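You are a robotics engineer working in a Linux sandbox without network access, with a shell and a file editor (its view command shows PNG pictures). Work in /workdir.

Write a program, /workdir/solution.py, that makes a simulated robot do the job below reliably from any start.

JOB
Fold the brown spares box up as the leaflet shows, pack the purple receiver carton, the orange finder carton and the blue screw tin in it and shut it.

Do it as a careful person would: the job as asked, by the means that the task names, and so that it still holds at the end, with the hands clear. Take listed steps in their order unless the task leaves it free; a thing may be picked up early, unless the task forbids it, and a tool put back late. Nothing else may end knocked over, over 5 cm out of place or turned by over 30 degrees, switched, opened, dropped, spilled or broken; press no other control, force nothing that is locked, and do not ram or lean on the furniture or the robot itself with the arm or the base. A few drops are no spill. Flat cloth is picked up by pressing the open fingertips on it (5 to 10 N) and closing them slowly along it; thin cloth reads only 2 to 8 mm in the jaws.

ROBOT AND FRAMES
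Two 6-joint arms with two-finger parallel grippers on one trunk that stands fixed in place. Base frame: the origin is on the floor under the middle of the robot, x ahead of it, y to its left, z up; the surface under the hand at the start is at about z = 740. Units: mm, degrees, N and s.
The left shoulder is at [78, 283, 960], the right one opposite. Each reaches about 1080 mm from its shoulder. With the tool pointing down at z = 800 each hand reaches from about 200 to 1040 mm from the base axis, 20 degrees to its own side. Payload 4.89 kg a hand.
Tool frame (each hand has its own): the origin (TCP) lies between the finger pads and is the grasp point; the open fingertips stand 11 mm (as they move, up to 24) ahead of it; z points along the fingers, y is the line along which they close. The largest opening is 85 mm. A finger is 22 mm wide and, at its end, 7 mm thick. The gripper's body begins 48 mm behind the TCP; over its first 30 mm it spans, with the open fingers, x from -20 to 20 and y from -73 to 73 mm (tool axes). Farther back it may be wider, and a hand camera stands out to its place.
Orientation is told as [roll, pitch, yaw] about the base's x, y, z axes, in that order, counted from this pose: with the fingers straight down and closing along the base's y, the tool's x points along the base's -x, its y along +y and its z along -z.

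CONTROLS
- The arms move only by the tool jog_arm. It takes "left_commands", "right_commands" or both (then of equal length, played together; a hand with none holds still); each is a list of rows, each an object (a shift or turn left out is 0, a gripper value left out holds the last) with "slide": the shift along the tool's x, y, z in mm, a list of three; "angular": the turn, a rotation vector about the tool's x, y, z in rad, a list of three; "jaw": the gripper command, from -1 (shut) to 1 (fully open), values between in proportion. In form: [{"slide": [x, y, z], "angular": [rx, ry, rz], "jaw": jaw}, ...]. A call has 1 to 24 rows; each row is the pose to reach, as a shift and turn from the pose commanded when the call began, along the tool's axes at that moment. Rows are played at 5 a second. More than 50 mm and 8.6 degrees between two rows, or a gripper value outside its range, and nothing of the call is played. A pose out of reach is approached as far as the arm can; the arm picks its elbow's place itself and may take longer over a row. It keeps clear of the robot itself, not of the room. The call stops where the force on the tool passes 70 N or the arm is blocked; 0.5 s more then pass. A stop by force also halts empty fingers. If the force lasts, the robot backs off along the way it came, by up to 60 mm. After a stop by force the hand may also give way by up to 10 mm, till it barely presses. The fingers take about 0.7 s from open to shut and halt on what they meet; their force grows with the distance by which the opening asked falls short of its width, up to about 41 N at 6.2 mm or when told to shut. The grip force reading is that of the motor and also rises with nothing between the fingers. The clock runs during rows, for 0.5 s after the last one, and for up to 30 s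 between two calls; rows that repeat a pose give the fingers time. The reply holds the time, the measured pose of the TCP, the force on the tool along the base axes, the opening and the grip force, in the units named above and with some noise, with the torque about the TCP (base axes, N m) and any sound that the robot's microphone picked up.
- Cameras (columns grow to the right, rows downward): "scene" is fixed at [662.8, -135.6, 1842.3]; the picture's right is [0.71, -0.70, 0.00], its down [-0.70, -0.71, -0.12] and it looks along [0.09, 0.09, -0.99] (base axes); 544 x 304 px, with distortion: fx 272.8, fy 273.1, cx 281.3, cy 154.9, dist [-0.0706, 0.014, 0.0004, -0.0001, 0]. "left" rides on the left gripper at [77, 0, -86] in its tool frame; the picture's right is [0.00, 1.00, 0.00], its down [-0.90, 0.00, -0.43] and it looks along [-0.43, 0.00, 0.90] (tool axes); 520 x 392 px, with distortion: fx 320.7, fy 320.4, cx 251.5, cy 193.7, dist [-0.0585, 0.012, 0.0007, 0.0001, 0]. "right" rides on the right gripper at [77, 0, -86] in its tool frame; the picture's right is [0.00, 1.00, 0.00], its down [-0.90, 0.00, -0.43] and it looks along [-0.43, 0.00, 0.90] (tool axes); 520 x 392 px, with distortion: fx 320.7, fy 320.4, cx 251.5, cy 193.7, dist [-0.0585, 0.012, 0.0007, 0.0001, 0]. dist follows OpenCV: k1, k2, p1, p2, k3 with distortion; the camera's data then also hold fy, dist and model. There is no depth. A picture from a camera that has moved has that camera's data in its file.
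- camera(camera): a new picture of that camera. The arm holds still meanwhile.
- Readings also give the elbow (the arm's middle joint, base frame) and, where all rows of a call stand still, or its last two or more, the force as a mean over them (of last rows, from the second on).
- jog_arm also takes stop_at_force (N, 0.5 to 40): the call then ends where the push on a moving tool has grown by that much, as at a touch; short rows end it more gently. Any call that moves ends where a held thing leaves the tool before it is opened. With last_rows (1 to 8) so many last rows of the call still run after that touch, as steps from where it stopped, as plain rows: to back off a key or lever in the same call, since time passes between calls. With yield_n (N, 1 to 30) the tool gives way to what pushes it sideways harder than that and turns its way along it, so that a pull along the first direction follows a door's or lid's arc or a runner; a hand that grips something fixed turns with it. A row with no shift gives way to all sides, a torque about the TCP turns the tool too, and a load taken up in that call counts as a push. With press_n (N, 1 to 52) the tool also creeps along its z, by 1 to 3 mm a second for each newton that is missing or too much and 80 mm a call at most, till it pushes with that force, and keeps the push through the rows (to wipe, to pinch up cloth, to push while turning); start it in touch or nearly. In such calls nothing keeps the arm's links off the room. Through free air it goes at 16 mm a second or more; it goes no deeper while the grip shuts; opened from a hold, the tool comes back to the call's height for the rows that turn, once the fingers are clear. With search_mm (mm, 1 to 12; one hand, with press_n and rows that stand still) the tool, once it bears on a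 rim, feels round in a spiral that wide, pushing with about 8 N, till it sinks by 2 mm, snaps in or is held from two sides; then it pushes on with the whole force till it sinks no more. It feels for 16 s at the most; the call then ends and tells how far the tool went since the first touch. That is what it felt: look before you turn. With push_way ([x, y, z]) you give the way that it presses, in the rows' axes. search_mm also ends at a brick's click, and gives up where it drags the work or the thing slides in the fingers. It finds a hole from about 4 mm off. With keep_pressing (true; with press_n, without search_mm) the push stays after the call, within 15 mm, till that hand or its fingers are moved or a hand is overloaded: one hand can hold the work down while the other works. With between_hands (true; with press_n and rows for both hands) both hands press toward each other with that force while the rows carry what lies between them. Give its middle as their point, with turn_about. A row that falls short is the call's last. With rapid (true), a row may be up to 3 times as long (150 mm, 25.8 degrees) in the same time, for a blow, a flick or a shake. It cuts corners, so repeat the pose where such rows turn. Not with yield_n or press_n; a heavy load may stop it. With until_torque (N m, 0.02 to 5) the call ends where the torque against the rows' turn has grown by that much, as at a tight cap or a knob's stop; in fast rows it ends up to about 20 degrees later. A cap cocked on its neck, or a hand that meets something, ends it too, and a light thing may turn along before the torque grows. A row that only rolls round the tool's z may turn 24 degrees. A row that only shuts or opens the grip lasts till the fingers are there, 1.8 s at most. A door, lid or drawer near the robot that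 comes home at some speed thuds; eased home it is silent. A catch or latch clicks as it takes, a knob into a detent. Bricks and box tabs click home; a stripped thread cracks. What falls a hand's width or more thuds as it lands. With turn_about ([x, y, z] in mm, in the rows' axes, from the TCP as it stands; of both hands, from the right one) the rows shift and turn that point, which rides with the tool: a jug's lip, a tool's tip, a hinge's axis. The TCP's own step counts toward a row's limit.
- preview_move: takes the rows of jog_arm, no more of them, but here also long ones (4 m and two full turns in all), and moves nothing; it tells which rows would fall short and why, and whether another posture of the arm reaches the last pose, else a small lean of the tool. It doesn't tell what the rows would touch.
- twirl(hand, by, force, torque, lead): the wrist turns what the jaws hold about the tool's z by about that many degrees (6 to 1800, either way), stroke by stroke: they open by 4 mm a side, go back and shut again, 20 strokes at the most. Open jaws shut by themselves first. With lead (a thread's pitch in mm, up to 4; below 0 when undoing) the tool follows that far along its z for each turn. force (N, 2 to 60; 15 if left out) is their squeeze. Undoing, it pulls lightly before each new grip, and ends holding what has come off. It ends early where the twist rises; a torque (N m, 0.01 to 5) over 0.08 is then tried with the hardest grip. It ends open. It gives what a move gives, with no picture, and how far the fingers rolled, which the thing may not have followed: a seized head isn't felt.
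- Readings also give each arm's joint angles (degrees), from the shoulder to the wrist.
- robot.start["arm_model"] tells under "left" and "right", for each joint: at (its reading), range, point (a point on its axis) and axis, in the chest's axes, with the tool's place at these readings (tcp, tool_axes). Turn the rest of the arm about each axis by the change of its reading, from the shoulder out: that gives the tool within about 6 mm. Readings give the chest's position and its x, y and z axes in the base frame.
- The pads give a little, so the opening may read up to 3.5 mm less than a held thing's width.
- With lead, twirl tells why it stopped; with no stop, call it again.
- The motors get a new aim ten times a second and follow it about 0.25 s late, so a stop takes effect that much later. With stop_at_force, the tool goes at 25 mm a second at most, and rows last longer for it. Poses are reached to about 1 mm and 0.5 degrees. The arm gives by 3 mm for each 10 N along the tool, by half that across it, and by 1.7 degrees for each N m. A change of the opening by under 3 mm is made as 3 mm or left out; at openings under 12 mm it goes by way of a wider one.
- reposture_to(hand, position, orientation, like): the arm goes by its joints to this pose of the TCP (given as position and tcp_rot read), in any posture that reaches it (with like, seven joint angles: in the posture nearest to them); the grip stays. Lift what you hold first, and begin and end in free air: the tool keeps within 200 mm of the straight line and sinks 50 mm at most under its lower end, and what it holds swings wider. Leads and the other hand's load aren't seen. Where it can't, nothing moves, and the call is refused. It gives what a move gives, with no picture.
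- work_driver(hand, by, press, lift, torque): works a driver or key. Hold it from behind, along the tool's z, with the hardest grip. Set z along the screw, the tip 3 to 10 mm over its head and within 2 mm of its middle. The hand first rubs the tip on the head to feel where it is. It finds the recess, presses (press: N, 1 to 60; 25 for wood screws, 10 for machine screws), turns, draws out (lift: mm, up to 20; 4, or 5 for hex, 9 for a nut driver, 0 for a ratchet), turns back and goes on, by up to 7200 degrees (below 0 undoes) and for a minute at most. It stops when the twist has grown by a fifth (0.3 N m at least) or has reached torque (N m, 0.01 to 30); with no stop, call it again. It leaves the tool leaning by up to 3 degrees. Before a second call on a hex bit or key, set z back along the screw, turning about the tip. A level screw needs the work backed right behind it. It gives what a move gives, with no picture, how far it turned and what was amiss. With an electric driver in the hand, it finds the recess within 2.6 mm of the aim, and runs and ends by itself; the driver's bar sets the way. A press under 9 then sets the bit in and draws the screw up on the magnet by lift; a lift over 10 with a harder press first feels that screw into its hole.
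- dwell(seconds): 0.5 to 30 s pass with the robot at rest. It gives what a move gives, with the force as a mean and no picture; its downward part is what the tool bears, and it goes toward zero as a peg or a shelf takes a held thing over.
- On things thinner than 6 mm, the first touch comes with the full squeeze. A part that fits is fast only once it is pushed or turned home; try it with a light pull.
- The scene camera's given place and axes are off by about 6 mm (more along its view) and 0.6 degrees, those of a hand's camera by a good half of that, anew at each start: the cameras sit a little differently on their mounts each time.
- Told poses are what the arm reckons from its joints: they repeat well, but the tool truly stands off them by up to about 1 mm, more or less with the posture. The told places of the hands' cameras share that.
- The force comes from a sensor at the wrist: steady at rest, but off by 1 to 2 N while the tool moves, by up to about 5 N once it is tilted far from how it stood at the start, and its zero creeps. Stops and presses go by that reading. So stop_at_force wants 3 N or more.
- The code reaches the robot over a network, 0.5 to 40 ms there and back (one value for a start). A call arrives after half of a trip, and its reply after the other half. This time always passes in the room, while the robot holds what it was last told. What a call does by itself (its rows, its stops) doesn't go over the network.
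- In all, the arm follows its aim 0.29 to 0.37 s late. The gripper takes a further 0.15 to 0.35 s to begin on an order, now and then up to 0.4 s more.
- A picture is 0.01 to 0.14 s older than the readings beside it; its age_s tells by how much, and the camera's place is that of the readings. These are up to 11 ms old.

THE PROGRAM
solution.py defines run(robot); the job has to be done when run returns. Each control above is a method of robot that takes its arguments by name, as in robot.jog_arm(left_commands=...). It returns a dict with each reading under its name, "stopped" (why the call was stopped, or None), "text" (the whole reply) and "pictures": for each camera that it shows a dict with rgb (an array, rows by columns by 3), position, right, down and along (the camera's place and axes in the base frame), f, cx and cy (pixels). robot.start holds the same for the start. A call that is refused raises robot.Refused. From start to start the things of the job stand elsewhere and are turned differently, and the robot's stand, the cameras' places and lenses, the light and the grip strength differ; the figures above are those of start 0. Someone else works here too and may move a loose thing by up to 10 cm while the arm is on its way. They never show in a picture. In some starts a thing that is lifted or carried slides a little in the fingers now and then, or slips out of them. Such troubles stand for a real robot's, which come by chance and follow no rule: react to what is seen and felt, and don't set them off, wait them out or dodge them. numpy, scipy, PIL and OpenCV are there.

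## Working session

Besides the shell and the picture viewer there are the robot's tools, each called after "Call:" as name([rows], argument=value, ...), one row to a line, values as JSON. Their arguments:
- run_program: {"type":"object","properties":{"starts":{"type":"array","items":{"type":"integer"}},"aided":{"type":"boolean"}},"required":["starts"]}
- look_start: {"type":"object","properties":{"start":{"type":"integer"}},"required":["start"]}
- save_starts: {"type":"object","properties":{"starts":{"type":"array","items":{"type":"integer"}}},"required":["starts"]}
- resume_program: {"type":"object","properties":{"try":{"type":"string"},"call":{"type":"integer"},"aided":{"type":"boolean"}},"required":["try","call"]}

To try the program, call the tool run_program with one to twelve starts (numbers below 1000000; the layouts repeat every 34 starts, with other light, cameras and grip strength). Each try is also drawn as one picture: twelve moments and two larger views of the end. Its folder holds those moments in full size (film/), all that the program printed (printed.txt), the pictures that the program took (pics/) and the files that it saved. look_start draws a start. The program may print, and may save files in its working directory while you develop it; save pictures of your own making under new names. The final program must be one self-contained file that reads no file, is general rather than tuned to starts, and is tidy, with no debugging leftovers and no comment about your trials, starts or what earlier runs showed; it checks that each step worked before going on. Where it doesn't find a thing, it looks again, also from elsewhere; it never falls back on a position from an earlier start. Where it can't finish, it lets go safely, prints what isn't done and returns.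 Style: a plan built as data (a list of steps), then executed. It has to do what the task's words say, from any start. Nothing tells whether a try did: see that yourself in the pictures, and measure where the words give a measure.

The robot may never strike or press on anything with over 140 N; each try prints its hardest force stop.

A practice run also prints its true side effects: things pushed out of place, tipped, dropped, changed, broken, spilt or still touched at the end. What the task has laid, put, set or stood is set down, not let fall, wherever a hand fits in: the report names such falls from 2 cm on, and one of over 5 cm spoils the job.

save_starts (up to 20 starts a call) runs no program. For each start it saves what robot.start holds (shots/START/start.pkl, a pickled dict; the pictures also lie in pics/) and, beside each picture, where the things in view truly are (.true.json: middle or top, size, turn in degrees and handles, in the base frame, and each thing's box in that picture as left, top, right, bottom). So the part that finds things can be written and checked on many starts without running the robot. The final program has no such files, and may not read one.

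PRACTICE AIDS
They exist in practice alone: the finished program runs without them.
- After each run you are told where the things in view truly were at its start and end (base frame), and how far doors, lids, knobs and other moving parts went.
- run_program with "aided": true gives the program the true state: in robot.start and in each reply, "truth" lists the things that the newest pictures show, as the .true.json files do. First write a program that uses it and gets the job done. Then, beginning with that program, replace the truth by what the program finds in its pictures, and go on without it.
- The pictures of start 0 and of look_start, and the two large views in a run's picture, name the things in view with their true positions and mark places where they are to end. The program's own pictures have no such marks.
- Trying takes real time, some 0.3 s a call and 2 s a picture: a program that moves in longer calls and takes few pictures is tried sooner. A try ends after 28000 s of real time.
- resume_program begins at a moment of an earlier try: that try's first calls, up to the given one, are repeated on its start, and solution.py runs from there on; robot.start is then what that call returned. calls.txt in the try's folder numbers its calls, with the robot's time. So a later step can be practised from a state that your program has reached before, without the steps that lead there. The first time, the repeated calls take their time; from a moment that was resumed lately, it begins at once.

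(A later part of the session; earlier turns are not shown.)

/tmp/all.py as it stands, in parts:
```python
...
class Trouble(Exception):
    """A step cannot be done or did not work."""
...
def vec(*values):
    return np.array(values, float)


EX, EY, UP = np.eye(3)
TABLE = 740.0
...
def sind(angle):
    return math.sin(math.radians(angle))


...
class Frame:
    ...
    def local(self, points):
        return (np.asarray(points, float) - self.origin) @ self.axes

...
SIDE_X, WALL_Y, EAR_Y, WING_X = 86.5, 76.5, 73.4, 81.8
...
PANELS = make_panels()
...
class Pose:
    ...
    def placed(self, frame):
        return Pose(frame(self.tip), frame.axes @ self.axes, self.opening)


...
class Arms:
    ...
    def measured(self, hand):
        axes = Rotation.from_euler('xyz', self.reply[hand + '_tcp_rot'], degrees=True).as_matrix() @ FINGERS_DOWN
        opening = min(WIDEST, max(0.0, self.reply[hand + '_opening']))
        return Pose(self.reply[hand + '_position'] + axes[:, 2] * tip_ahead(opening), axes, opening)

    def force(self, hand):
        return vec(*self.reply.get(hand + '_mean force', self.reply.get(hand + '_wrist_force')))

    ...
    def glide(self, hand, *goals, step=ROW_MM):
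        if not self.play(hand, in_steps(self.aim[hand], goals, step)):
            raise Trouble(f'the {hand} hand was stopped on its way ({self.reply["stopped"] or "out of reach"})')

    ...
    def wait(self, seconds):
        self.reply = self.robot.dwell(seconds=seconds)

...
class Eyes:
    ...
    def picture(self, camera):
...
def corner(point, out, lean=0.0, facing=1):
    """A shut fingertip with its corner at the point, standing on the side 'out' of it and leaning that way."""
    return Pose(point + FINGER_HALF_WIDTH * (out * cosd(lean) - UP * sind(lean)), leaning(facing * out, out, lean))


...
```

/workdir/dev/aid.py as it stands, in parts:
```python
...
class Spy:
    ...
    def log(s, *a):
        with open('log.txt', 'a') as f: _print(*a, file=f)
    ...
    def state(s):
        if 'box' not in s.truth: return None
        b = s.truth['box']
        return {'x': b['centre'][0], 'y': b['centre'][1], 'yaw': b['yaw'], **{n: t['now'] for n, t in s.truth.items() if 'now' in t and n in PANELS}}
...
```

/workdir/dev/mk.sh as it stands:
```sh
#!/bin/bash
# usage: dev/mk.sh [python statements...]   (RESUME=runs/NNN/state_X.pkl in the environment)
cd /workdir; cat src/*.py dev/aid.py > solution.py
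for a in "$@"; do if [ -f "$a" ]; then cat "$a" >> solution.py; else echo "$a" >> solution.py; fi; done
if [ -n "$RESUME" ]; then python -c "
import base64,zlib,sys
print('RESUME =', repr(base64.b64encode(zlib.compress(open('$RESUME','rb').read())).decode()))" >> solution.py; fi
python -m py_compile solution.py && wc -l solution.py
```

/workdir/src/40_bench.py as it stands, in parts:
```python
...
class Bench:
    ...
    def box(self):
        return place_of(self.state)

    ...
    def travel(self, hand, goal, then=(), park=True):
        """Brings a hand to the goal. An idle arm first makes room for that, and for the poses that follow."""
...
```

Call:
run_program(starts=[15,5,8], aided=true)

```text
start 15: the program ran to its end; ended at 546 s after 224 calls; force stops 0; side effects: none; picture: runs/055_start15/film.png
truly, at the start (base frame, mm): brown spares box middle [825.0, 254.0, 741.0], turned -167.0 degrees; purple receiver carton middle [774.0, 500.0, 749.0], turned -65.0 degrees; brown spares box inside top [825.0, 253.0, 743.0], turned -167.0 degrees; orange finder carton middle [1021.0, 427.0, 749.0], turned -177.0 degrees; blue screw tin middle [774.0, -284.0, 749.0], turned 174.0 degrees; brown spares box right front ear middle [693.0, 328.0, 741.0], turned to -0.0 degrees (shut 90.0, open 0.0); brown spares box inner wall middle [789.0, 405.0, 741.0], turned to 0.0 degrees (shut 90.0, open 0.0); brown spares box wall top middle [795.0, 379.0, 741.0], turned to -0.0 degrees (shut 90.0, open 0.0); brown spares box front wall middle [801.0, 352.0, 741.0], turned to -0.0 degrees (shut 90.0, open 0.0); brown spares box right lid wing middle [773.0, 37.0, 741.0], turned to 0.0 degrees (shut 90.0, open 0.0); brown spares box right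 side middle [717.0, 229.0, 741.0], turned to 0.0 degrees (shut 90.0, open 0.0); brown spares box right back ear middle [740.0, 131.0, 741.0], turned to 0.0 degrees (shut 90.0, open 0.0); brown spares box left front ear middle [908.0, 380.0, 741.0], turned to -0.0 degrees (shut 90.0, open 0.0)
truly, at the end (base frame, mm): brown spares box middle [752.0, 186.0, 742.0], turned -177.0 degrees; purple receiver carton middle [774.0, 500.0, 749.0], turned -65.0 degrees; brown spares box inside top [752.0, 184.0, 743.0], turned -177.0 degrees; orange finder carton middle [1021.0, 427.0, 749.0], turned -177.0 degrees; blue screw tin middle [774.0, -284.0, 749.0], turned 174.0 degrees; brown spares box right back ear middle [697.0, 108.0, 765.0], turned to 86.3 degrees (shut 90.0, open 0.0); brown spares box left back ear middle [815.0, 114.0, 765.0], turned to 84.8 degrees (shut 90.0, open 0.0); brown spares box back wall middle [757.0, 85.0, 742.0], turned to -0.0 degrees (shut 90.0, open 0.0); brown spares box right side middle [666.0, 181.0, 766.0], turned to 90.4 degrees (shut 90.0, open 0.0); brown spares box left side middle [838.0, 191.0, 766.0], turned to 90.5 degrees (shut 90.0, open 0.0); brown spares box right front ear middle [691.0, 258.0, 765.0], turned to 86.5 degrees (shut 90.0, open 0.0); brown spares box left front ear middle [805.0, 264.0, 765.0], turned to 86.2 degrees (shut 90.0, open 0.0); brown spares box front wall middle [746.0, 283.0, 754.0], turned to 30.8 degrees (shut 90.0, open 0.0); brown spares box inner wall middle [745.0, 304.0, 797.0], turned to 1.0 degrees (shut 90.0, open 0.0); brown spares box wall top middle [745.0, 304.0, 770.0], turned to 57.1 degrees (shut 90.0, open 0.0); brown spares box lid middle [763.0, -10.0, 741.0], turned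 to 0.0 degrees (shut 90.0, open 0.0)
truly, parts that move: brown spares box right front ear turns from 90 (shut) to 0 (open) degrees: -0 at the start, -68.7 to 169.2 on the way, 86.5 at the end; brown spares box inner wall turns from 90 (shut) to 0 (open) degrees: 0 at the start, 0 to 14.3 on the way, 1 at the end; brown spares box wall top turns from 90 (shut) to 0 (open) degrees: -0 at the start, -0 to 98.6 on the way, 57.1 at the end; brown spares box front wall turns from 90 (shut) to 0 (open) degrees: -0 at the start, -0 to 57.3 on the way, 30.8 at the end; brown spares box right lid wing turns from 90 (shut) to 0 (open) degrees: 0 at the start, 0 to 0 on the way, 0 at the end; brown spares box right side turns from 90 (shut) to 0 (open) degrees: 0 at the start, 0 to 157.7 on the way, 90.4 at the end; brown spares box right back ear turns from 90 (shut) to 0 (open) degrees: 0 at the start, -68.7 to 167.7 on the way, 86.3 at the end; brown spares box left front ear turns from 90 (shut) to 0 (open) degrees: -0 at the start, -68.2 to 166.2 on the way, 86.2 at the end

start 5: the program ran to its end; ended at 534 s after 245 calls; force stops 0; side effects: none; picture: runs/055_start5/film.png
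truly, at the start (base frame, mm): brown spares box middle [767.0, 51.0, 741.0], turned 127.0 degrees; purple receiver carton middle [423.0, 151.0, 749.0], turned 180.0 degrees; brown spares box inside top [765.0, 50.0, 743.0], turned 127.0 degrees; orange finder carton middle [433.0, 35.0, 749.0], turned -100.0 degrees; blue screw tin middle [994.0, -7.0, 749.0], turned 140.0 degrees; brown spares box lid flap middle [538.0, -123.0, 741.0], turned to 0.0 degrees (shut 90.0, open 0.0); brown spares box lid middle [611.0, -68.0, 741.0], turned to -0.0 degrees (shut 90.0, open 0.0); leaflet middle [688.0, 402.0, 873.0], turned -17.0 degrees; brown spares box left lid wing middle [669.0, -149.0, 741.0], turned to 0.0 degrees (shut 90.0, open 0.0); brown spares box right lid wing middle [547.0, 10.0, 741.0], turned to 0.0 degrees (shut 90.0, open 0.0); brown spares box back wall middle [686.0, -10.0, 741.0], turned to -0.0 degrees (shut 90.0, open 0.0); brown spares box left back ear middle [754.0, -97.0, 741.0], turned to 0.0 degrees (shut 90.0, open 0.0); brown spares box right back ear middle [620.0, 78.0, 741.0], turned to 0.0 degrees (shut 90.0, open 0.0); brown spares box right side middle [699.0, 139.0, 741.0], turned to -0.0 degrees (shut 90.0, open 0.0); brown spares box left side middle [834.0, -37.0, 741.0], turned to 0.0 degrees (shut 90.0, open 0.0); brown spares box right front ear middle [781.0, 201.0, 741.0], turned to -0.0 degrees (shut 90.0, open 0.0)
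truly, at the end (base frame, mm): brown spares box middle [638.0, 107.0, 742.0], turned -143.0 degrees; purple receiver carton middle [423.0, 151.0, 749.0], turned 180.0 degrees; brown spares box inside top [639.0, 106.0, 743.0], turned -143.0 degrees; orange finder carton middle [433.0, 35.0, 749.0], turned -100.0 degrees; blue screw tin middle [994.0, -7.0, 749.0], turned 140.0 degrees; brown spares box right back ear middle [636.0, 9.0, 766.0], turned to 81.7 degrees (shut 90.0, open 0.0); brown spares box left back ear middle [734.0, 84.0, 768.0], turned to 82.2 degrees (shut 90.0, open 0.0); brown spares box right side middle [568.0, 54.0, 766.0], turned to 87.8 degrees (shut 90.0, open 0.0); brown spares box back wall middle [699.0, 27.0, 741.0], turned to -0.0 degrees (shut 90.0, open 0.0); brown spares box left side middle [708.0, 161.0, 766.0], turned to 84.6 degrees (shut 90.0, open 0.0); brown spares box right front ear middle [545.0, 133.0, 767.0], turned to 83.5 degrees (shut 90.0, open 0.0); brown spares box left front ear middle [638.0, 205.0, 768.0], turned to 81.9 degrees (shut 90.0, open 0.0); brown spares box front wall middle [576.0, 188.0, 742.0], turned to 0.0 degrees (shut 90.0, open 0.0); brown spares box lid middle [757.0, -49.0, 741.0], turned to 0.0 degrees (shut 90.0, open 0.0); brown spares box wall top middle [560.0, 209.0, 742.0], turned to 0.4 degrees (shut 90.0, open 0.0); brown spares box right lid wing middle [679.0, -112.0, 742.0], turned to 0.0 degrees (shut 90.0, open 0.0)
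truly, parts that move: brown spares box lid flap turns from 90 (shut) to 0 (open) degrees: 0 at the start, 0 to 0 on the way, 0 at the end; brown spares box lid turns from 90 (shut) to 0 (open) degrees: -0 at the start, -0 to -0 on the way, 0 at the end; brown spares box left lid wing turns from 90 (shut) to 0 (open) degrees: 0 at the start, 0 to 0.1 on the way, 0.1 at the end; brown spares box right lid wing turns from 90 (shut) to 0 (open) degrees: 0 at the start, 0 to 0 on the way, 0 at the end; brown spares box back wall turns from 90 (shut) to 0 (open) degrees: -0 at the start, -0.1 to -0 on the way, -0 at the end; brown spares box left back ear turns from 90 (shut) to 0 (open) degrees: 0 at the start, -68.1 to 162.1 on the way, 82.2 at the end; brown spares box right back ear turns from 90 (shut) to 0 (open) degrees: 0 at the start, -70.6 to 161.7 on the way, 81.7 at the end; brown spares box right side turns from 90 (shut) to 0 (open) degrees: -0 at the start, -0 to 158.3 on the way, 87.8 at the end

start 8: the program ran to its end; ended at 194 s after 67 calls; force stops 0; side effects: none; picture: runs/055_start8/film.png
truly, at the start (base frame, mm): brown spares box middle [829.0, 34.0, 741.0], turned 6.0 degrees; purple receiver carton middle [1037.0, 354.0, 749.0], turned -177.0 degrees; brown spares box inside top [829.0, 36.0, 743.0], turned 6.0 degrees; orange finder carton middle [744.0, 450.0, 749.0], turned -155.0 degrees; blue screw tin middle [780.0, -303.0, 749.0], turned -125.0 degrees; brown spares box left front ear middle [729.0, -78.0, 741.0], turned to -0.0 degrees (shut 90.0, open 0.0); brown spares box left side middle [719.0, 24.0, 741.0], turned to 0.0 degrees (shut 90.0, open 0.0); brown spares box left lid wing middle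 [710.0, 223.0, 741.0], turned to 0.0 degrees (shut 90.0, open 0.0); brown spares box inner wall middle [845.0, -120.0, 741.0], turned to 0.0 degrees (shut 90.0, open 0.0); brown spares box wall top middle [842.0, -93.0, 741.0], turned to -0.0 degrees (shut 90.0, open 0.0); brown spares box front wall middle [839.0, -66.0, 741.0], turned to -0.0 degrees (shut 90.0, open 0.0); brown spares box lid flap middle [801.0, 320.0, 741.0], turned to 0.0 degrees (shut 90.0, open 0.0); brown spares box lid middle [810.0, 230.0, 741.0], turned to 0.0 degrees (shut 90.0, open 0.0); brown spares box left back ear middle [710.0, 123.0, 741.0], turned to 0.0 degrees (shut 90.0, open 0.0); brown spares box right front ear middle [949.0, -57.0, 741.0], turned to -0.0 degrees (shut 90.0, open 0.0)
truly, at the end (base frame, mm): brown spares box middle [829.0, 36.0, 742.0], turned 5.0 degrees; purple receiver carton middle [1037.0, 354.0, 749.0], turned -177.0 degrees; brown spares box inside top [829.0, 37.0, 743.0], turned 5.0 degrees; orange finder carton middle [744.0, 450.0, 749.0], turned -155.0 degrees; blue screw tin middle [780.0, -303.0, 749.0], turned -125.0 degrees; brown spares box right side middle [939.0, 46.0, 742.0], turned to 0.0 degrees (shut 90.0, open 0.0); brown spares box right back ear middle [930.0, 145.0, 742.0], turned to 0.0 degrees (shut 90.0, open 0.0); brown spares box back wall middle [820.0, 136.0, 742.0], turned to -0.0 degrees (shut 90.0, open 0.0); brown spares box left side middle [745.0, 28.0, 766.0], turned to 96.2 degrees (shut 90.0, open 0.0); brown spares box left back ear middle [718.0, 118.0, 767.0], turned to -45.1 degrees (shut 90.0, open 0.0); brown spares box right lid wing middle [911.0, 243.0, 742.0], turned to 0.0 degrees (shut 90.0, open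 0.0); brown spares box right front ear middle [948.0, -57.0, 742.0], turned to -0.0 degrees (shut 90.0, open 0.0); brown spares box front wall middle [838.0, -65.0, 742.0], turned to 0.0 degrees (shut 90.0, open 0.0); brown spares box left front ear middle [733.0, -67.0, 768.0], turned to -45.0 degrees (shut 90.0, open 0.0); brown spares box lid middle [811.0, 231.0, 741.0], turned to 0.0 degrees (shut 90.0, open 0.0); brown spares box wall top middle [840.0, -92.0, 742.0], turned to -0.0 degrees (shut 90.0, open 0.0)
truly, parts that move: brown spares box left front ear turns from 90 (shut) to 0 (open) degrees: -0 at the start, -78.6 to -0 on the way, -45 at the end; brown spares box left side turns from 90 (shut) to 0 (open) degrees: 0 at the start, 0 to 160.7 on the way, 96.2 at the end; brown spares box left lid wing turns from 90 (shut) to 0 (open) degrees: 0 at the start, 0 to 0 on the way, 0 at the end; brown spares box inner wall turns from 90 (shut) to 0 (open) degrees: 0 at the start, 0 to 0 on the way, -0 at the end; brown spares box wall top turns from 90 (shut) to 0 (open) degrees: -0 at the start, -0 to -0 on the way, -0 at the end; brown spares box front wall turns from 90 (shut) to 0 (open) degrees: -0 at the start, -0 to -0 on the way, 0 at the end; brown spares box lid flap turns from 90 (shut) to 0 (open) degrees: 0 at the start, 0 to 0 on the way, 0 at the end; brown spares box lid turns from 90 (shut) to 0 (open) degrees: 0 at the start, 0 to 0 on the way, 0 at the end
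```

```bash
cd /workdir; for d in runs/055*; do echo "== $d"; cat $d/log.txt; done
```

```text
== runs/055_start15
  see#1 l NO d=(-6.3 5.9 -0.2) 0.2s BAD
  see#2 l ok d=(3.2 5.1 0.1) 0.1s BAD
  see#3 l ok d=(-2.3 3.8 0.5) 0.1s 
  see#4 r ok d=(5.6 -2.2 0.3) 0.1s BAD
  see#5 r ok d=(4.9 -2.4 0.4) 0.1s BAD
  see#6 r ok d=(5.1 -2.4 0.5) 0.1s BAD
calibrated True {'scene': array([-0.3, -0.2, -0.6,  3.1,  1.7,  1.5]), 'left': array([-0. ,  0. ,  0.1, -0.4,  0. , 13.8]), 'right': array([ 0.3, -0. ,  0. ,  1.9, -1.9, -2.1])} d=(0.7 0.4 0.4)
  item#0 purple 774 500 120 true [774. 500. 749.] -65 tilt 0
  item#0 orange 1022 424 10 true [1021.  427.  749.] -177 tilt 0
  item#0 blue s 774 -284 0 true [ 774. -284.  749.] 174 tilt 0
[25 44s] move
   ! [32] ['stopped in row 14 (left hand): the held thing left the tool; the commanded pose is now the measured one']
  see#7 l ok d=(0.1 0.5 0.4) 0.2s 
  moved -64 -65 -11
[36 74s] fold the right side up ('right', (0, 1), ((-55, -40, 3.0), 42, 240, 1))
  see#8 r ok d=(0.2 0.1 0.2) 0.1s 
  see#9 r ok d=(-1.5 -1.0 0.4) rs 22/4 rfe 2/0 rbe -5/0 0.6s BAD
  -> False rs=4 rfe=0 rbe=0
[62 142s] fold the right side up ('right', (0, 1), ((-55, -40, 3.0), 42, 240, 1))
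  see#10 r ok d=(-2.2 -0.6 -0.6) rs 89/94 rfe -37/-39 rbe -36/-39 0.3s 
  -> True rs=94 rfe=-39 rbe=-39
[77 186s] fold the left side up ('left', (0, -1), ((35, 40, 3.0), 42, 90, 1))
  see#11 l ok d=(0.2 1.0 -0.1) 0.1s 
  see#12 l ok d=(-0.2 0.6 0.2) ls 34/4 lfe -6/0 lbe -5/0 0.8s BAD
  -> False ls=4 lfe=0 lbe=0
[101 254s] fold the left side up ('left', (10, -1), ((55, 40, 3.0), 42, 120, 1))
  see#13 l ok d=(0.1 0.4 0.3) 0.1s 
  see#14 l ok d=(-0.3 0.5 -0.5) ls 94/94 lfe -39/-38 lbe -38/-38 0.3s 
  -> True ls=94 lfe=-38 lbe=-38
[124 317s] turn the left front ear in ('left', (5, 270), ((55, 40, 3.0), 42, 120, 1))
  see#15 l ok d=(0.2 -0.1 0.1) ls 86/86 lfe 91/84 0.3s 
  -> True lfe=84 ls=86
[130 331s] turn the right front ear in ('left', (5, 270), ((-35, 40, 3.0), 42, 90, 1))
  see#16 l ok d=(0.1 1.2 0.2) lfe 91/84 0.1s 
  see#17 l ok d=(0.5 0.7 0.3) rs 85/84 rfe 90/86 0.3s 
  -> True rfe=86 rs=84
[147 362s] turn the right back ear in ('right', (5, 90), ((-35, -40, 3.0), 15, 270, 1))
  see#18 r ok d=(-0.8 -0.9 -0.6) 0.2s 
  see#19 r ok d=(0.1 1.0 -0.5) rs 86/85 rbe 85/86 0.3s 
  -> True rbe=86 rs=85
[164 397s] turn the left back ear in ('left', (5, 270), ((35, 0, 3.0), 42, 0, 1))
  see#20 l ok d=(-0.8 0.8 -0.3) 0.1s 
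  see#21 l ok d=(0.1 0.7 -0.3) ls 86/86 lbe 93/85 0.3s 
  -> True lbe=85 ls=86
[183 440s] stand the front wall up ('left', (0, 1, 1), ((0, 35, 3.0), 42, 60, 1))
  see#22 l ok d=(0.5 0.5 -0.1) lbe 93/85 0.2s 
  see#23 l ok d=(-0.2 0.4 0.2) front 30/31 top 49/57 inner 12/1 lbe 93/85 0.4s 
  -> False front=31 top=57 inner=1
[208 496s] stand the front wall up ('left', (0, 1, 1), ((0, 35, 3.0), 42, 60, 1))
  see#24 l ok d=(-0.2 0.3 0.2) front 30/31 top 49/57 inner 11/1 lbe 93/85 0.4s 
  -> False front=31 top=57 inner=1
[215 520s] stand the front wall up ('left', (0, 1, 1), ((0, 35, 3.0), 42, 60, 1))
  see#25 l ok d=(0.5 1.2 0.3) front 29/31 top 50/57 inner 11/1 lbe 94/85 0.3s 
  -> False front=31 top=57 inner=1
Stopped: cannot stand the front wall up. Not done: stand the front wall up; roll the inner wall in; press the tabs home; fold the right wing up; fold the left wing up; fold the flap up; lift the lid off the table; stand the back wall up; pack the purple receiver carton; pack the orange finder carton; pack the blue screw tin; shut the lid
end: 224 calls 546s cpu 21s front=31 inner=1 lbe=85 lfe=86 ls=90 rbe=86 rfe=86 rs=90 top=57
== runs/055_start5
  see#1 l ok d=(2.4 3.6 0.3) 0.1s 
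  see#2 l ok d=(1.9 4.0 0.2) 0.1s 
  see#3 l ok d=(2.3 4.1 0.2) 0.1s 
  see#4 r ok d=(0.5 -2.1 0.1) 0.1s 
  see#5 r ok d=(0.2 -2.6 0.1) 0.1s 
  see#6 r ok d=(-0.9 3.2 0.0) 0.1s 
calibrated True {'scene': array([ 0.5, -0.2,  0.1,  2.4, -0.4, -0.3]), 'left': array([-0.1, -0.7, -0. ,  2.8, -1.8, -2.4]), 'right': array([-0. ,  0. , -0.1, -3.2,  1.5, -3.4])} d=(-0.2 0.6 0.2)
  item#0 purple 422 152 0 true [423. 151. 749.] 180 tilt 0
  item#0 orange 438 32 80 true [433.  35. 749.] -100 tilt 0
  item#0 blue s 994 -8 0 true [994.  -7. 749.] 140 tilt 0
[26 39s] fold the right side up ('left', (0, 1), ((-55, 40, 3.0), 42, 150, 1))
  see#7 l ok d=(1.4 2.7 0.3) 0.1s 
  see#8 l ok d=(1.7 3.7 0.2) rs 95/95 rfe -40/-40 rbe -40/-40 0.3s 
  -> True rs=95 rfe=-40 rbe=-40
[50 97s] fold the left side up ('right', (0, 1), ((35, -40, 3.0), 30, 0, 1))
  see#9 r ok d=(-0.8 -0.4 0.0) 0.1s 
  see#10 r ok d=(-0.7 0.3 -0.2) ls 33/0 lfe 11/0 lbe 16/0 0.7s BAD
  -> False ls=0 lfe=0 lbe=0
[75 158s] fold the left side up ('right', (0, 1), ((35, 40, 3.0), 30, 0, 1))
  see#11 r ok d=(-0.2 -0.7 0.2) 0.1s 
  see#12 r ok d=(-1.1 -0.0 -0.7) ls 30/2 lfe -5/0 lbe -8/0 0.3s BAD
  -> False ls=2 lfe=0 lbe=0
[100 219s] fold the left side up ('right', (0, 1), ((35, 40, 3.0), 30, 0, 1))
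  see#13 r ok d=(-1.4 0.3 -0.5) ls 94/94 lfe -39/-38 lbe -39/-38 0.3s 
  -> True ls=94 lfe=-38 lbe=-38
[115 261s] turn the left back ear in ('right', (5, 90), ((35, 40, 3.0), 30, 0, 1))
  see#14 r ok d=(-0.9 0.9 -0.5) ls 86/86 lbe 5/83 0.3s BAD
  -> True lbe=83 ls=86
[121 275s] turn the right front ear in ('left', (0, 0), ((-35, 40, 3.0), 30, 120, 1))
  see#15 l ok d=(1.8 2.9 -0.2) 0.1s 
  see#16 l ok d=(1.7 3.5 -0.2) rs 88/87 rfe 89/84 0.3s 
  -> True rfe=84 rs=87
[139 312s] turn the right back ear in ('left', (0, 0), ((-35, -40, 3.0), 30, 180, 1))
  see#17 l ok d=(0.9 4.7 -0.2) 0.1s 
  see#18 l ok d=(-0.6 4.1 -0.1) rs 88/88 rfe 90/84 rbe 83/82 0.2s 
  -> True rbe=82 rs=88
[156 343s] move
  see#19 l ok d=(3.6 2.1 -0.3) rfe 90/84 0.2s 
  moved -122 59 -270
[169 374s] turn the left front ear in ('left', (5, 270), ((35, 40, 3.0), 30, 60, 1))
  see#20 l ok d=(2.8 -2.5 -0.1) rfe 90/84 0.1s 
  see#21 l ok d=(2.9 -2.0 -0.1) rfe 90/84 ls 85/85 lfe 85/82 0.3s 
  -> True lfe=82 ls=85
[184 405s] stand the front wall up ('left', (0, 1, 1), ((0, 35, 3.0), 42, 60, 1))
  see#22 l ok d=(3.0 -2.8 0.0) rfe 90/84 0.2s 
  see#23 l ok d=(2.6 -2.4 0.2) front 1/0 top 35/1 inner 9/1 rfe 90/84 0.3s BAD
  -> False front=0 top=1 inner=1
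[212 458s] stand the front wall up ('left', (0, 1, 1), ((0, 35, 3.0), 42, 60, 1))
  see#24 l ok d=(3.2 -2.7 0.2) front -0/-0 top 35/0 inner 10/1 rfe 91/84 0.8s BAD
  -> False front=-0 top=0 inner=1
[226 492s] stand the front wall up ('left', (0, 1, 1), ((0, 35, 3.0), 42, 60, 1))
  see#25 l ok d=(2.8 -2.3 0.3) front 1/-0 top 35/0 inner 10/1 rfe 91/84 0.7s BAD
  -> False front=-0 top=0 inner=1
Stopped: cannot stand the front wall up. Not done: stand the front wall up; roll the inner wall in; press the tabs home; fold the right wing up; fold the left wing up; fold the flap up; lift the lid off the table; stand the back wall up; pack the purple receiver carton; pack the orange finder carton; pack the blue screw tin; shut the lid
end: 245 calls 534s cpu 18s lbe=82 lfe=82 ls=85 rbe=82 rfe=84 rs=88
== runs/055_start8
  see#1 l ok d=(1.4 1.3 -0.6) 0.1s 
  see#2 l ok d=(0.9 0.9 -0.5) 0.1s 
  see#3 l ok d=(2.4 -2.2 -0.7) 0.1s 
  see#4 r ok d=(0.3 -6.4 0.1) 0.1s BAD
  see#5 r ok d=(1.6 2.7 -0.1) 0.2s 
  see#6 r ok d=(0.3 3.1 -0.3) 0.2s 
calibrated True {'scene': array([ 0.2,  0.3, -1. ,  6. , -6.6, -7.9]), 'left': array([-0.5, -0. , -0.9,  2.8, -2.5, -5. ]), 'right': array([ 0. ,  0.4, -0.6,  3.7,  0.4, -8.6])} d=(2.3 0.4 0.3)
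  item#0 purple 1034 352 160 true [1037.  354.  749.] -177 tilt 0
  item#0 orange 742 444 160 true [744. 450. 749.] -155 tilt 0
  item#0 blue s 786 -300 0 true [ 780. -303.  749.] -125 tilt 0
[26 43s] fold the left side up ('right', (0, 1), ((55, 40, 3.0), 42, 60, 1))
  see#7 r ok d=(-0.2 2.0 1.2) 0.1s 
  see#8 r ok d=(-0.2 1.3 1.1) ls 85/94 lfe -34/-39 lbe -34/-39 0.3s 
  -> False ls=94 lfe=-39 lbe=-39
[51 112s] fold the left side up ('right', (0, 1), ((55, 40, 3.0), 42, 60, 1))
  see#9 r ok d=(0.2 1.6 1.0) ls 85/96 lfe -42/-45 lbe -39/-45 0.3s 
  -> False ls=96 lfe=-45 lbe=-45
[58 150s] fold the left side up ('right', (0, 1), ((55, 40, 3.0), 42, 60, 1))
  see#10 r ok d=(0.0 2.0 1.0) ls 85/96 lfe -42/-45 lbe -39/-45 0.3s 
  -> False ls=96 lfe=-45 lbe=-45
Stopped: cannot fold the left side up. Not done: fold the right side up; fold the left side up; turn the right front ear in; turn the right back ear in; turn the left back ear in; turn the left front ear in; stand the front wall up; roll the inner wall in; press the tabs home; fold the right wing up; fold the left wing up; fold the flap up; lift the lid off the table; stand the back wall up; pack the purple receiver carton; pack the orange finder carton; pack the blue screw tin; shut the lid
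end: 67 calls 194s cpu 7s lbe=-45 lfe=-45 ls=96
```

```bash
cd /workdir && awk '$1>=48 && $1<=60' runs/055_start15/trace.txt | cut -c1-170; echo; awk '$1>=63 && $1<=74' runs/055_start15/trace.txt| cut -c1-170; echo;  awk '$1>=61 && $1<=72' runs/055_start5/trace.txt| cut -c1-170; echo;  awk '$1>=86 && $1<=97' runs/055_start5/trace.txt| cut -c1-170; echo;  awk '$1>=101 && $1<=112' runs/055_start5/trace.txt| cut -c1-170
```

```text
48 102s L0 tip[-50.9 -33.4   9.3] F[ 5.1  0.9 50.3] op0.0/34 R2 tip[140.5   0.1  15.2] F[0.  0.  0.9] op0.0/36  
49 104s L0 tip[-50.9 -33.4   9.3] F[ 5.1  1.  50. ] op0.0/34 R4 tip[139.9  -0.4   3.2] F[ 0.5 -0.1  1. ] op0.0/34 stop_=3 STOP 
50 105s L0 tip[-50.9 -33.4   9.3] F[ 4.5  0.8 49.8] op0.0/34 R4 tip[153.7   0.3   0.6] F[0.9 0.7 2.3] op0.0/35  
51 106s L0 tip[-50.9 -33.4   9.3] F[ 4.8  0.7 49.7] op0.0/34 R9 tip[153.    0.5   0.7] F[-0.2  0.5  0.2] op0.0/35 stop_=4 STOP 
52 107s L0 tip[-50.9 -33.4   9.3] F[ 4.8  1.2 49.6] op0.0/34 R2 tip[151.2   0.2   0.5] F[1.5 0.3 2.6] op0.0/35  
53 108s L0 tip[-51.  -33.4   9.3] F[ 4.3  1.1 49.7] op0.0/33 R2 tip[148.7   0.1   0.5] F[2.2 0.3 3.1] op0.0/34  
54 109s L0 tip[-51.  -33.4   9.3] F[ 4.4  1.2 49.8] op0.0/34 R2 tip[146.2   0.3   0.4] F[ 2.1 -0.7  3.2] op0.0/35  
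55 110s L0 tip[-51.  -33.4   9.3] F[ 4.1  1.1 49.1] op0.0/34 R2 tip[144.5   0.4   0.3] F[4.8 0.9 3.5] op0.0/34  
56 111s L0 tip[-51.  -33.4   9.3] F[ 3.5  0.8 48.9] op0.0/34 R2 tip[144.5   0.4   0.4] F[11.6  1.6  4.6] op0.0/34  
57 116s L0 tip[-51.8 -33.6   9.3] F[ 2.1  1.  48.6] op0.0/33 R19 tip[62.1 -0.2 12.6] F[0.2 0.2 0.2] op0.0/35  rs=4
58 136s L0 tip[-52.  -33.6   9.3] F[ 2.   1.1 49.1] op0.0/33 R0 tip[62.2 -0.2 12.8] F[0.3 0.3 0.2] op0.0/36 secon=20  
59 139s L0 tip[-52.  -33.6   9.3] F[ 1.4  1.2 48.7] op0.0/34 R11 tip[134.9  -0.3  78.9] F[1.1 0.2 0.1] op0.0/34  
60 142s L0 tip[-52.  -33.6   9.3] F[ 1.6  1.  49.2] op0.0/34 R8 tip[ 30.4  24.4 172.6] F[ 0.5  0.3 -0.7] op0.0/35  

63 146s L0 tip[-50.7 -33.7   9.3] F[ 1.6  1.2 49.3] op0.0/34 R8 tip[153.   -0.4  78.3] F[-0.6  0.6  0.1] op0.0/35  
64 147s L0 tip[-50.7 -33.7   9.3] F[ 1.4  1.4 49.7] op0.0/34 R2 tip[139.4  -0.1  13.4] F[0.4 0.1 0.5] op0.0/35  
65 148s L0 tip[-50.7 -33.7   9.3] F[ 1.3  1.1 48.9] op0.0/34 R4 tip[139.7  -0.3   3.3] F[0.9 0.5 1.7] op0.0/34 stop_=3 STOP rs=0
66 150s L0 tip[-50.8 -33.7   9.3] F[ 1.2  1.2 48.6] op0.0/34 R4 tip[153.3  -0.    0.3] F[-1.   0.3  2.5] op0.0/34  rs=3
67 151s L0 tip[-50.8 -33.7   9.3] F[ 1.2  1.4 49. ] op0.0/34 R9 tip[151.6  -0.4   0.1] F[-0.4  0.3  1. ] op0.0/36 stop_=4 STOP 
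68 152s L0 tip[-50.8 -33.7   9.3] F[ 1.1  0.9 48.6] op0.0/34 R2 tip[149.1  -0.1   0.4] F[ 2.  -0.1  2.7] op0.0/35  
69 153s L0 tip[-50.8 -33.7   9.3] F[ 0.8  1.3 48.6] op0.0/34 R2 tip[147.   -0.2   0.4] F[ 2.3 -0.4  3.5] op0.0/35  
70 154s L0 tip[-50.8 -33.7   9.3] F[ 0.9  1.1 48.7] op0.0/34 R2 tip[144.7  -0.2   0.5] F[3.1 0.3 3.1] op0.0/36  
71 155s L0 tip[-50.8 -33.7   9.3] F[ 0.6  1.1 48.6] op0.0/34 R2 tip[144.6  -0.1   0.5] F[10.3  1.5  4.4] op0.0/34  
72 160s L0 tip[-51.  -33.8   9.3] F[ 0.4  0.2 49.3] op0.0/34 R19 tip[67.3 -0.2 22.3] F[19.1  4.6 18.4] op0.0/33  rbe=-24 rfe=-24 rs=147
73 180s L0 tip[-51.6 -33.9   9.4] F[-0.6  1.3 49.9] op0.0/34 R0 tip[63.5 -0.1 16.5] F[6.8 0.1 7.5] op0.0/34 secon=20  rbe=-69 rfe=-69 rs=158
74 183s L0 tip[-51.6 -33.9   9.4] F[-1.   1.5 50. ] op0.0/34 R11 tip[135.2  -0.2  79.2] F[-0.3 -0.1 -0.1] op0.0/34  rbe=-39 rfe=-39 rs=94

62 120s L0 tip[ 26.3 -37.8   8.1] F[ 4.9  4.5 49.6] op0.0/19 R5 tip[-152.9   -0.5   80.7] F[-0.4  0.   0.4] op0.0/23  
63 121s L0 tip[ 26.3 -37.8   8.2] F[ 3.6  4.1 49. ] op0.0/19 R2 tip[-139.9   -0.8   15.6] F[-0.1 -0.1  0.3] op0.0/23  
64 122s L0 tip[ 26.3 -37.8   8.2] F[ 4.3  4.3 49.4] op0.0/19 R4 tip[-140.    -0.7    3.3] F[0.3 0.  0.6] op0.0/19 stop_=3 STOP 
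65 124s L0 tip[ 26.3 -37.8   8.2] F[ 4.   3.7 49.3] op0.0/19 R4 tip[-153.1   -0.4    0.3] F[-0.1 -0.7  2.1] op0.0/24  
66 125s L0 tip[ 26.3 -37.8   8.2] F[ 4.2  4.2 49.1] op0.0/19 R9 tip[-147.3    0.     0.6] F[-0.4 -0.4  0.4] op0.0/24 stop_=4 STOP 
67 126s L0 tip[ 26.3 -37.8   8.2] F[ 4.1  3.9 49.7] op0.0/19 R2 tip[-145.6   -0.3    0.4] F[-1.6  0.1  2.2] op0.0/23  
68 127s L0 tip[ 26.2 -37.9   8.2] F[ 3.7  3.8 48.9] op0.0/19 R2 tip[-144.6   -0.1    0.3] F[-4.5  0.2  2.1] op0.0/19  
69 128s L0 tip[ 26.2 -37.9   8.2] F[ 4.1  4.4 49.4] op0.0/19 R2 tip[-144.5   -0.1    0.4] F[-10.2  -2.1   0.8] op0.0/19  
70 132s L0 tip[ 26.3 -38.    8.2] F[ 3.4  4.  48.9] op0.0/19 R19 tip[-60.7   0.4  12.6] F[-0.7  0.   0.2] op0.0/23  
71 153s L0 tip[ 26.1 -38.2   8.2] F[ 3.4  3.5 49.1] op0.0/19 R0 tip[-60.8   0.2  13. ] F[-0.7  0.   0.2] op0.0/24 secon=20  
72 156s L0 tip[ 26.  -38.4   8. ] F[ 2.7  2.8 48.8] op0.0/19 R11 tip[-134.3   -0.7   78.8] F[-0.1 -0.3 -0.5] op0.0/23  

86 179s L0 tip[24.8 39.1  8. ] F[ 3.7  2.9 49.2] op0.0/19 R1 tip[  2.2  18.7 265.3] F[-0.5  0.4 -0.1] op0.0/24  
88 181s L0 tip[23.8 38.   8.1] F[ 4.5  3.1 49.3] op0.0/19 R6 tip[-153.1   -1.    80.4] F[-0.2 -0.1  0.4] op0.0/24  
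89 182s L0 tip[23.8 38.   8.1] F[ 3.   3.8 49.4] op0.0/18 R2 tip[-140.8   -0.9   15.4] F[-0.1 -0.   0.3] op0.0/23  
90 184s L0 tip[23.8 38.   8.1] F[ 2.2  3.  49.1] op0.0/19 R4 tip[-140.5   -0.9    3.6] F[ 0.1 -0.5  0.7] op0.0/24 stop_=3 STOP 
91 185s L0 tip[23.8 37.9  8.1] F[ 2.3  3.2 48.7] op0.0/19 R4 tip[-153.    -0.1    0.4] F[-0.4  0.5  2.2] op0.0/24  
92 187s L0 tip[23.8 37.9  8.1] F[ 2.5  2.8 49.2] op0.0/19 R9 tip[-145.3    0.3    0.5] F[-0.7 -0.3  0.5] op0.0/23 stop_=4 STOP 
93 188s L0 tip[23.8 37.9  8.1] F[ 2.7  2.7 49.5] op0.0/19 R2 tip[-145.3    0.3    0.5] F[-5.5  0.   1.2] op0.0/19  
94 189s L0 tip[23.7 37.9  8.1] F[ 2.7  2.9 49.2] op0.0/19 R2 tip[-145.3    0.4    0.5] F[-10.5  -1.9   0.6] op0.0/19  
95 194s L0 tip[23.8 37.8  8.1] F[ 2.3  2.5 49.5] op0.0/19 R19 tip[-61.2  -0.9  13.5] F[-0.8 -0.2  0.3] op0.0/24  ls=2
96 214s L0 tip[23.7 37.5  8. ] F[ 1.9  2.  49. ] op0.0/19 R0 tip[-61.1  -0.4  13.6] F[-0.4 -0.2  0.3] op0.0/24 secon=20  
97 217s L0 tip[23.7 37.5  8. ] F[ 1.4  1.  49. ] op0.0/19 R11 tip[-134.6   -1.    79.3] F[-0.5  0.2 -0.7] op0.0/24  

101 222s L0 tip[23.7 37.7  8. ] F[ 2.4  0.9 49.2] op0.0/19 R6 tip[-153.4   -0.3   80.3] F[-0.4 -0.3  0.1] op0.0/24  
102 223s L0 tip[23.7 37.7  8. ] F[ 1.3  1.3 49.1] op0.0/19 R2 tip[-140.7   -0.3   15.8] F[-0.2  0.3  0.5] op0.0/23  
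103 224s L0 tip[23.7 37.7  8. ] F[ 1.5  1.3 49. ] op0.0/19 R4 tip[-140.5   -0.     3.6] F[ 0.2 -0.   1.5] op0.0/19 stop_=3 STOP ls=0
104 226s L0 tip[23.7 37.7  8. ] F[ 1.4  1.3 48.6] op0.0/19 R4 tip[-152.8   -0.6    0.4] F[-0.5 -0.8  1.9] op0.0/24  ls=2
105 227s L0 tip[23.7 37.7  8. ] F[ 0.8  0.7 49.1] op0.0/19 R9 tip[-150.1    0.6    0.6] F[ 0.4 -0.1  0.7] op0.0/23 stop_=4 STOP 
106 228s L0 tip[23.7 37.7  8. ] F[ 0.8  0.8 48.5] op0.0/19 R2 tip[-149.3   -0.4    0.7] F[-1.6  0.6  2.4] op0.0/23  
107 229s L0 tip[23.7 37.7  8. ] F[ 1.3  1.2 48.9] op0.0/19 R2 tip[-146.2   -0.1    0.3] F[-2.3 -0.2  2.6] op0.0/24  
108 230s L0 tip[23.7 37.7  8. ] F[ 1.4  1.2 48.8] op0.0/18 R2 tip[-145.8    0.     0.3] F[-6.7 -0.8  2.2] op0.0/19  
109 231s L0 tip[23.7 37.7  8. ] F[ 1.5  1.6 49.2] op0.0/19 R2 tip[-145.8   -0.1    0.5] F[-10.6  -1.    1.7] op0.0/20  
110 235s L0 tip[24.  37.6  8. ] F[ 1.8  0.6 48.4] op0.0/19 R19 tip[-69.2  -0.9  23.2] F[-13.8   2.9  16.5] op0.0/18  lbe=-20 lfe=-20 ls=145
111 256s L0 tip[24.3 37.2  8.1] F[ 2.8  0.6 48.9] op0.0/19 R0 tip[-64.8  -1.2  16.6] F[-7.5  0.3  6.9] op0.0/19 secon=20  lbe=-68 lfe=-68 ls=158
112 259s L0 tip[24.1 37.2  8.1] F[ 2.9  1.  48.9] op0.0/19 R11 tip[-136.    -0.7   79.2] F[-0.3 -0.3 -0.5] op0.0/23  lbe=-38 lfe=-38 ls=94
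```

```bash
cd /workdir && ls runs/055_start5/state* && cat > /tmp/p1.py <<'E'
def execute(bench, eyes, plan):
    s=bench.arms.robot; arms=bench.arms; hand='right'; step=plan[0][0]
    eyes.picture('scene'); bench.state.update({k:v for k,v in s.state().items() if k not in PANELS}); box=bench.box
    out=-EX; cr=vec(-SIDE_X,0,0)
    def rep(tag):
        m=box.local(arms.measured(hand).tip); F=arms.force(hand)@box.axes; a=s.state()['left side']; st=s.state()
        s.log(tag,'tip',m,'F',F,'a=%.1f edge z=%.1f slip=%.1f'%(a,48.5*sind(a),m[2]-48.5*sind(a)),'box',box.local((st['x'],st['y'],TABLE))[:2])
    def go(*poses,step=45): arms.glide(hand,*(p.placed(box) for p in poses),step=step)
    def at(across,z,y=0): return corner(cr+out*across+UP*z+EY*y,out,0,1)
    bench.travel(hand,at(55,80).placed(box),[at(55,0).placed(box)])
    for bite in (2.5,4.8,7.5):
        go(at(55,5),at(55,0.3),at(55,0.3)); rep('down')
        go(at(48.5-bite,0.3),at(48.5-bite,0.3),step=3); rep('bite %.1f'%bite)
        go(at(48.3-bite,4.5),at(48.3-bite,4.5)); rep(' 5')
        go(at(47.8-bite,8.7),at(47.8-bite,8.7)); rep(' 10')
        arms.wait(2); rep(' wait')
        go(at(48.3-bite,4.5),at(48.5-bite,1.5),at(55,1.5))
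    go(at(55,0.8),at(55,0.8)); go(at(45.5,0.8),at(45.5,0.8),step=3); rep('bite')
    for y in (3,6,9): go(at(45.5,0.8,y),at(45.5,0.8,y)); rep(' slide')
    go(at(55,0.8,9),at(55,60))
    raise Trouble('enough')
E
RESUME=runs/055_start5/state_75.pkl dev/mk.sh /tmp/p1.py
```

```text
runs/055_start5/state_100.pkl
runs/055_start5/state_115.pkl
runs/055_start5/state_121.pkl
runs/055_start5/state_139.pkl
runs/055_start5/state_156.pkl
runs/055_start5/state_184.pkl
runs/055_start5/state_212.pkl
runs/055_start5/state_226.pkl
runs/055_start5/state_26.pkl
runs/055_start5/state_50.pkl
runs/055_start5/state_75.pkl
1976 solution.py
```

Call:
resume_program(try="055_start5", call=75, aided=true)

```text
start 5: the program ran to its end; ended at 199 s after 30 calls; force stops 0; side effects: none; picture: runs/056_start5/film.png
truly, at the start (base frame, mm): brown spares box middle [767.0, 51.0, 741.0], turned 127.0 degrees; purple receiver carton middle [423.0, 151.0, 749.0], turned 180.0 degrees; brown spares box inside top [765.0, 50.0, 743.0], turned 127.0 degrees; orange finder carton middle [433.0, 35.0, 749.0], turned -100.0 degrees; blue screw tin middle [994.0, -7.0, 749.0], turned 140.0 degrees; brown spares box lid flap middle [538.0, -123.0, 741.0], turned to 0.0 degrees (shut 90.0, open 0.0); brown spares box lid middle [611.0, -68.0, 741.0], turned to -0.0 degrees (shut 90.0, open 0.0); leaflet middle [688.0, 402.0, 873.0], turned -17.0 degrees; brown spares box left lid wing middle [669.0, -149.0, 741.0], turned to 0.0 degrees (shut 90.0, open 0.0); brown spares box right lid wing middle [547.0, 10.0, 741.0], turned to 0.0 degrees (shut 90.0, open 0.0); brown spares box back wall middle [686.0, -10.0, 741.0], turned to -0.0 degrees (shut 90.0, open 0.0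); brown spares box left back ear middle [754.0, -97.0, 741.0], turned to 0.0 degrees (shut 90.0, open 0.0); brown spares box right back ear middle [620.0, 78.0, 741.0], turned to 0.0 degrees (shut 90.0, open 0.0); brown spares box right side middle [699.0, 139.0, 741.0], turned to -0.0 degrees (shut 90.0, open 0.0); brown spares box left side middle [834.0, -37.0, 741.0], turned to 0.0 degrees (shut 90.0, open 0.0); brown spares box right front ear middle [781.0, 201.0, 741.0], turned to -0.0 degrees (shut 90.0, open 0.0)
truly, at the end (base frame, mm): brown spares box middle [765.0, 51.0, 742.0], turned 127.0 degrees; purple receiver carton middle [423.0, 151.0, 749.0], turned 180.0 degrees; brown spares box inside top [763.0, 50.0, 743.0], turned 127.0 degrees; orange finder carton middle [433.0, 35.0, 749.0], turned -100.0 degrees; blue screw tin middle [994.0, -7.0, 749.0], turned 140.0 degrees; brown spares box right side middle [714.0, 118.0, 766.0], turned to 94.6 degrees (shut 90.0, open 0.0); brown spares box right front ear middle [779.0, 191.0, 767.0], turned to -40.1 degrees (shut 90.0, open 0.0); brown spares box front wall middle [845.0, 112.0, 742.0], turned to 0.0 degrees (shut 90.0, open 0.0); brown spares box wall top middle [867.0, 128.0, 742.0], turned to -0.0 degrees (shut 90.0, open 0.0); brown spares box left side middle [831.0, -38.0, 742.0], turned to 0.8 degrees (shut 90.0, open 0.0); brown spares box inner wall middle [888.0, 144.0, 742.0], turned to -0.0 degrees (shut 90.0, open 0.0); brown spares box right back ear middle [628.0, 76.0, 767.0], turned to -40.1 degrees (shut 90.0, open 0.0); brown spares box back wall middle [684.0, -10.0, 742.0], turned to 0.0 degrees (shut 90.0, open 0.0); brown spares box left front ear middle [913.0,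 24.0, 742.0], turned to 0.0 degrees (shut 90.0, open 0.0); brown spares box left back ear middle [751.0, -98.0, 742.0], turned to 0.0 degrees (shut 90.0, open 0.0); brown spares box left lid wing middle [666.0, -149.0, 742.0], turned to 0.0 degrees (shut 90.0, open 0.0)
truly, parts that move: brown spares box lid flap turns from 90 (shut) to 0 (open) degrees: 0 at the start, 0 to 0 on the way, -0 at the end; brown spares box lid turns from 90 (shut) to 0 (open) degrees: -0 at the start, -0 to -0 on the way, -0 at the end; brown spares box left lid wing turns from 90 (shut) to 0 (open) degrees: 0 at the start, 0 to 0 on the way, 0 at the end; brown spares box right lid wing turns from 90 (shut) to 0 (open) degrees: 0 at the start, 0 to 0 on the way, 0 at the end; brown spares box back wall turns from 90 (shut) to 0 (open) degrees: -0 at the start, -0 to -0 on the way, 0 at the end; brown spares box left back ear turns from 90 (shut) to 0 (open) degrees: 0 at the start, 0 to 0 on the way, 0 at the end; brown spares box right back ear turns from 90 (shut) to 0 (open) degrees: 0 at the start, -70.6 to 0.1 on the way, -40.1 at the end; brown spares box right side turns from 90 (shut) to 0 (open) degrees: -0 at the start, -0 to 158.3 on the way, 94.6 at the end
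```

```bash
cd /workdir && cut -c1-150 runs/056_start5/log.txt
```

```text
down tip [-152.8   -0.3    0.4] F [ 0.7 -1.2  3.2] a=0.0 edge z=0.0 slip=0.4 box [0. 0.]
bite 2.5 tip [-145.    -0.3    0.4] F [-3.1  0.5  2.7] a=0.0 edge z=0.0 slip=0.4 box [0. 0.]
 5 tip [-145.2   -0.     2.8] F [-3.1 -1.2 -0.7] a=2.4 edge z=2.0 slip=0.8 box [0. 0.]
 10 tip [-143.    -0.1    7.6] F [-0.7 -0.3 -0.3] a=2.2 edge z=1.9 slip=5.7 box [0. 0.]
 wait tip [-143.1    0.     7.8] F [-0.3 -0.2 -0.5] a=2.2 edge z=1.9 slip=5.9 box [0. 0.]
down tip [-153.     0.1    0.6] F [0.4 0.7 2.7] a=0.0 edge z=0.0 slip=0.6 box [0. 0.]
bite 4.8 tip [-145.1    0.1    0.5] F [-8.9  0.1  2.3] a=-0.0 edge z=-0.0 slip=0.5 box [0. 0.]
 5 tip [-145.    -0.2    3.3] F [-9.  -1.2 -0.9] a=3.2 edge z=2.7 slip=0.6 box [0. 0.]
 10 tip [-144.6    0.     7.3] F [-8.6 -1.3 -1.6] a=8.0 edge z=6.7 slip=0.5 box [0. 0.]
 wait tip [-144.6    0.1    7.3] F [-8.6 -1.1 -1.7] a=8.1 edge z=6.8 slip=0.5 box [0. 0.]
down tip [-152.7   -0.3    0.6] F [0.4 0.5 2.4] a=0.4 edge z=0.3 slip=0.3 box [0. 0.]
bite 7.5 tip [-145.1   -0.1    0.6] F [-12.7  -1.6   1.8] a=0.4 edge z=0.3 slip=0.3 box [0. 0.]
 5 tip [-144.8   -0.     3.6] F [-12.7  -2.4  -0.3] a=4.2 edge z=3.6 slip=0.0 box [0. 0.]
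 10 tip [-144.2   -0.1    7.6] F [-12.9  -0.4  -1.1] a=9.0 edge z=7.6 slip=0.0 box [0. 0.]
 wait tip [-144.1    0.1    7.6] F [-13.   -0.3  -1.2] a=9.0 edge z=7.6 slip=0.0 box [ 0.8 -0.6]
bite tip [-144.9   -0.3    0.4] F [-3.1  0.4  2.5] a=0.7 edge z=0.6 slip=-0.2 box [ 0.8 -0.6]
 slide tip [-145.     1.7    0.4] F [-3.5 -2.3  1.3] a=0.7 edge z=0.6 slip=-0.2 box [ 0.8 -0.6]
 slide tip [-144.8    4.8    0.1] F [-4.4 -2.7  1.6] a=0.8 edge z=0.7 slip=-0.6 box [ 0.8 -0.6]
 slide tip [-144.8    8.4    0.2] F [-4.8 -2.9  2.2] a=0.8 edge z=0.7 slip=-0.5 box [ 0.8 -0.6]
Stopped: enough. Not done: fold the left side up; turn the right front ear in; turn the right back ear in; turn the left back ear in; turn the left fr
end: 105 calls 199s cpu 1s ls=1 rbe=-40 rfe=-40 rs=95
```

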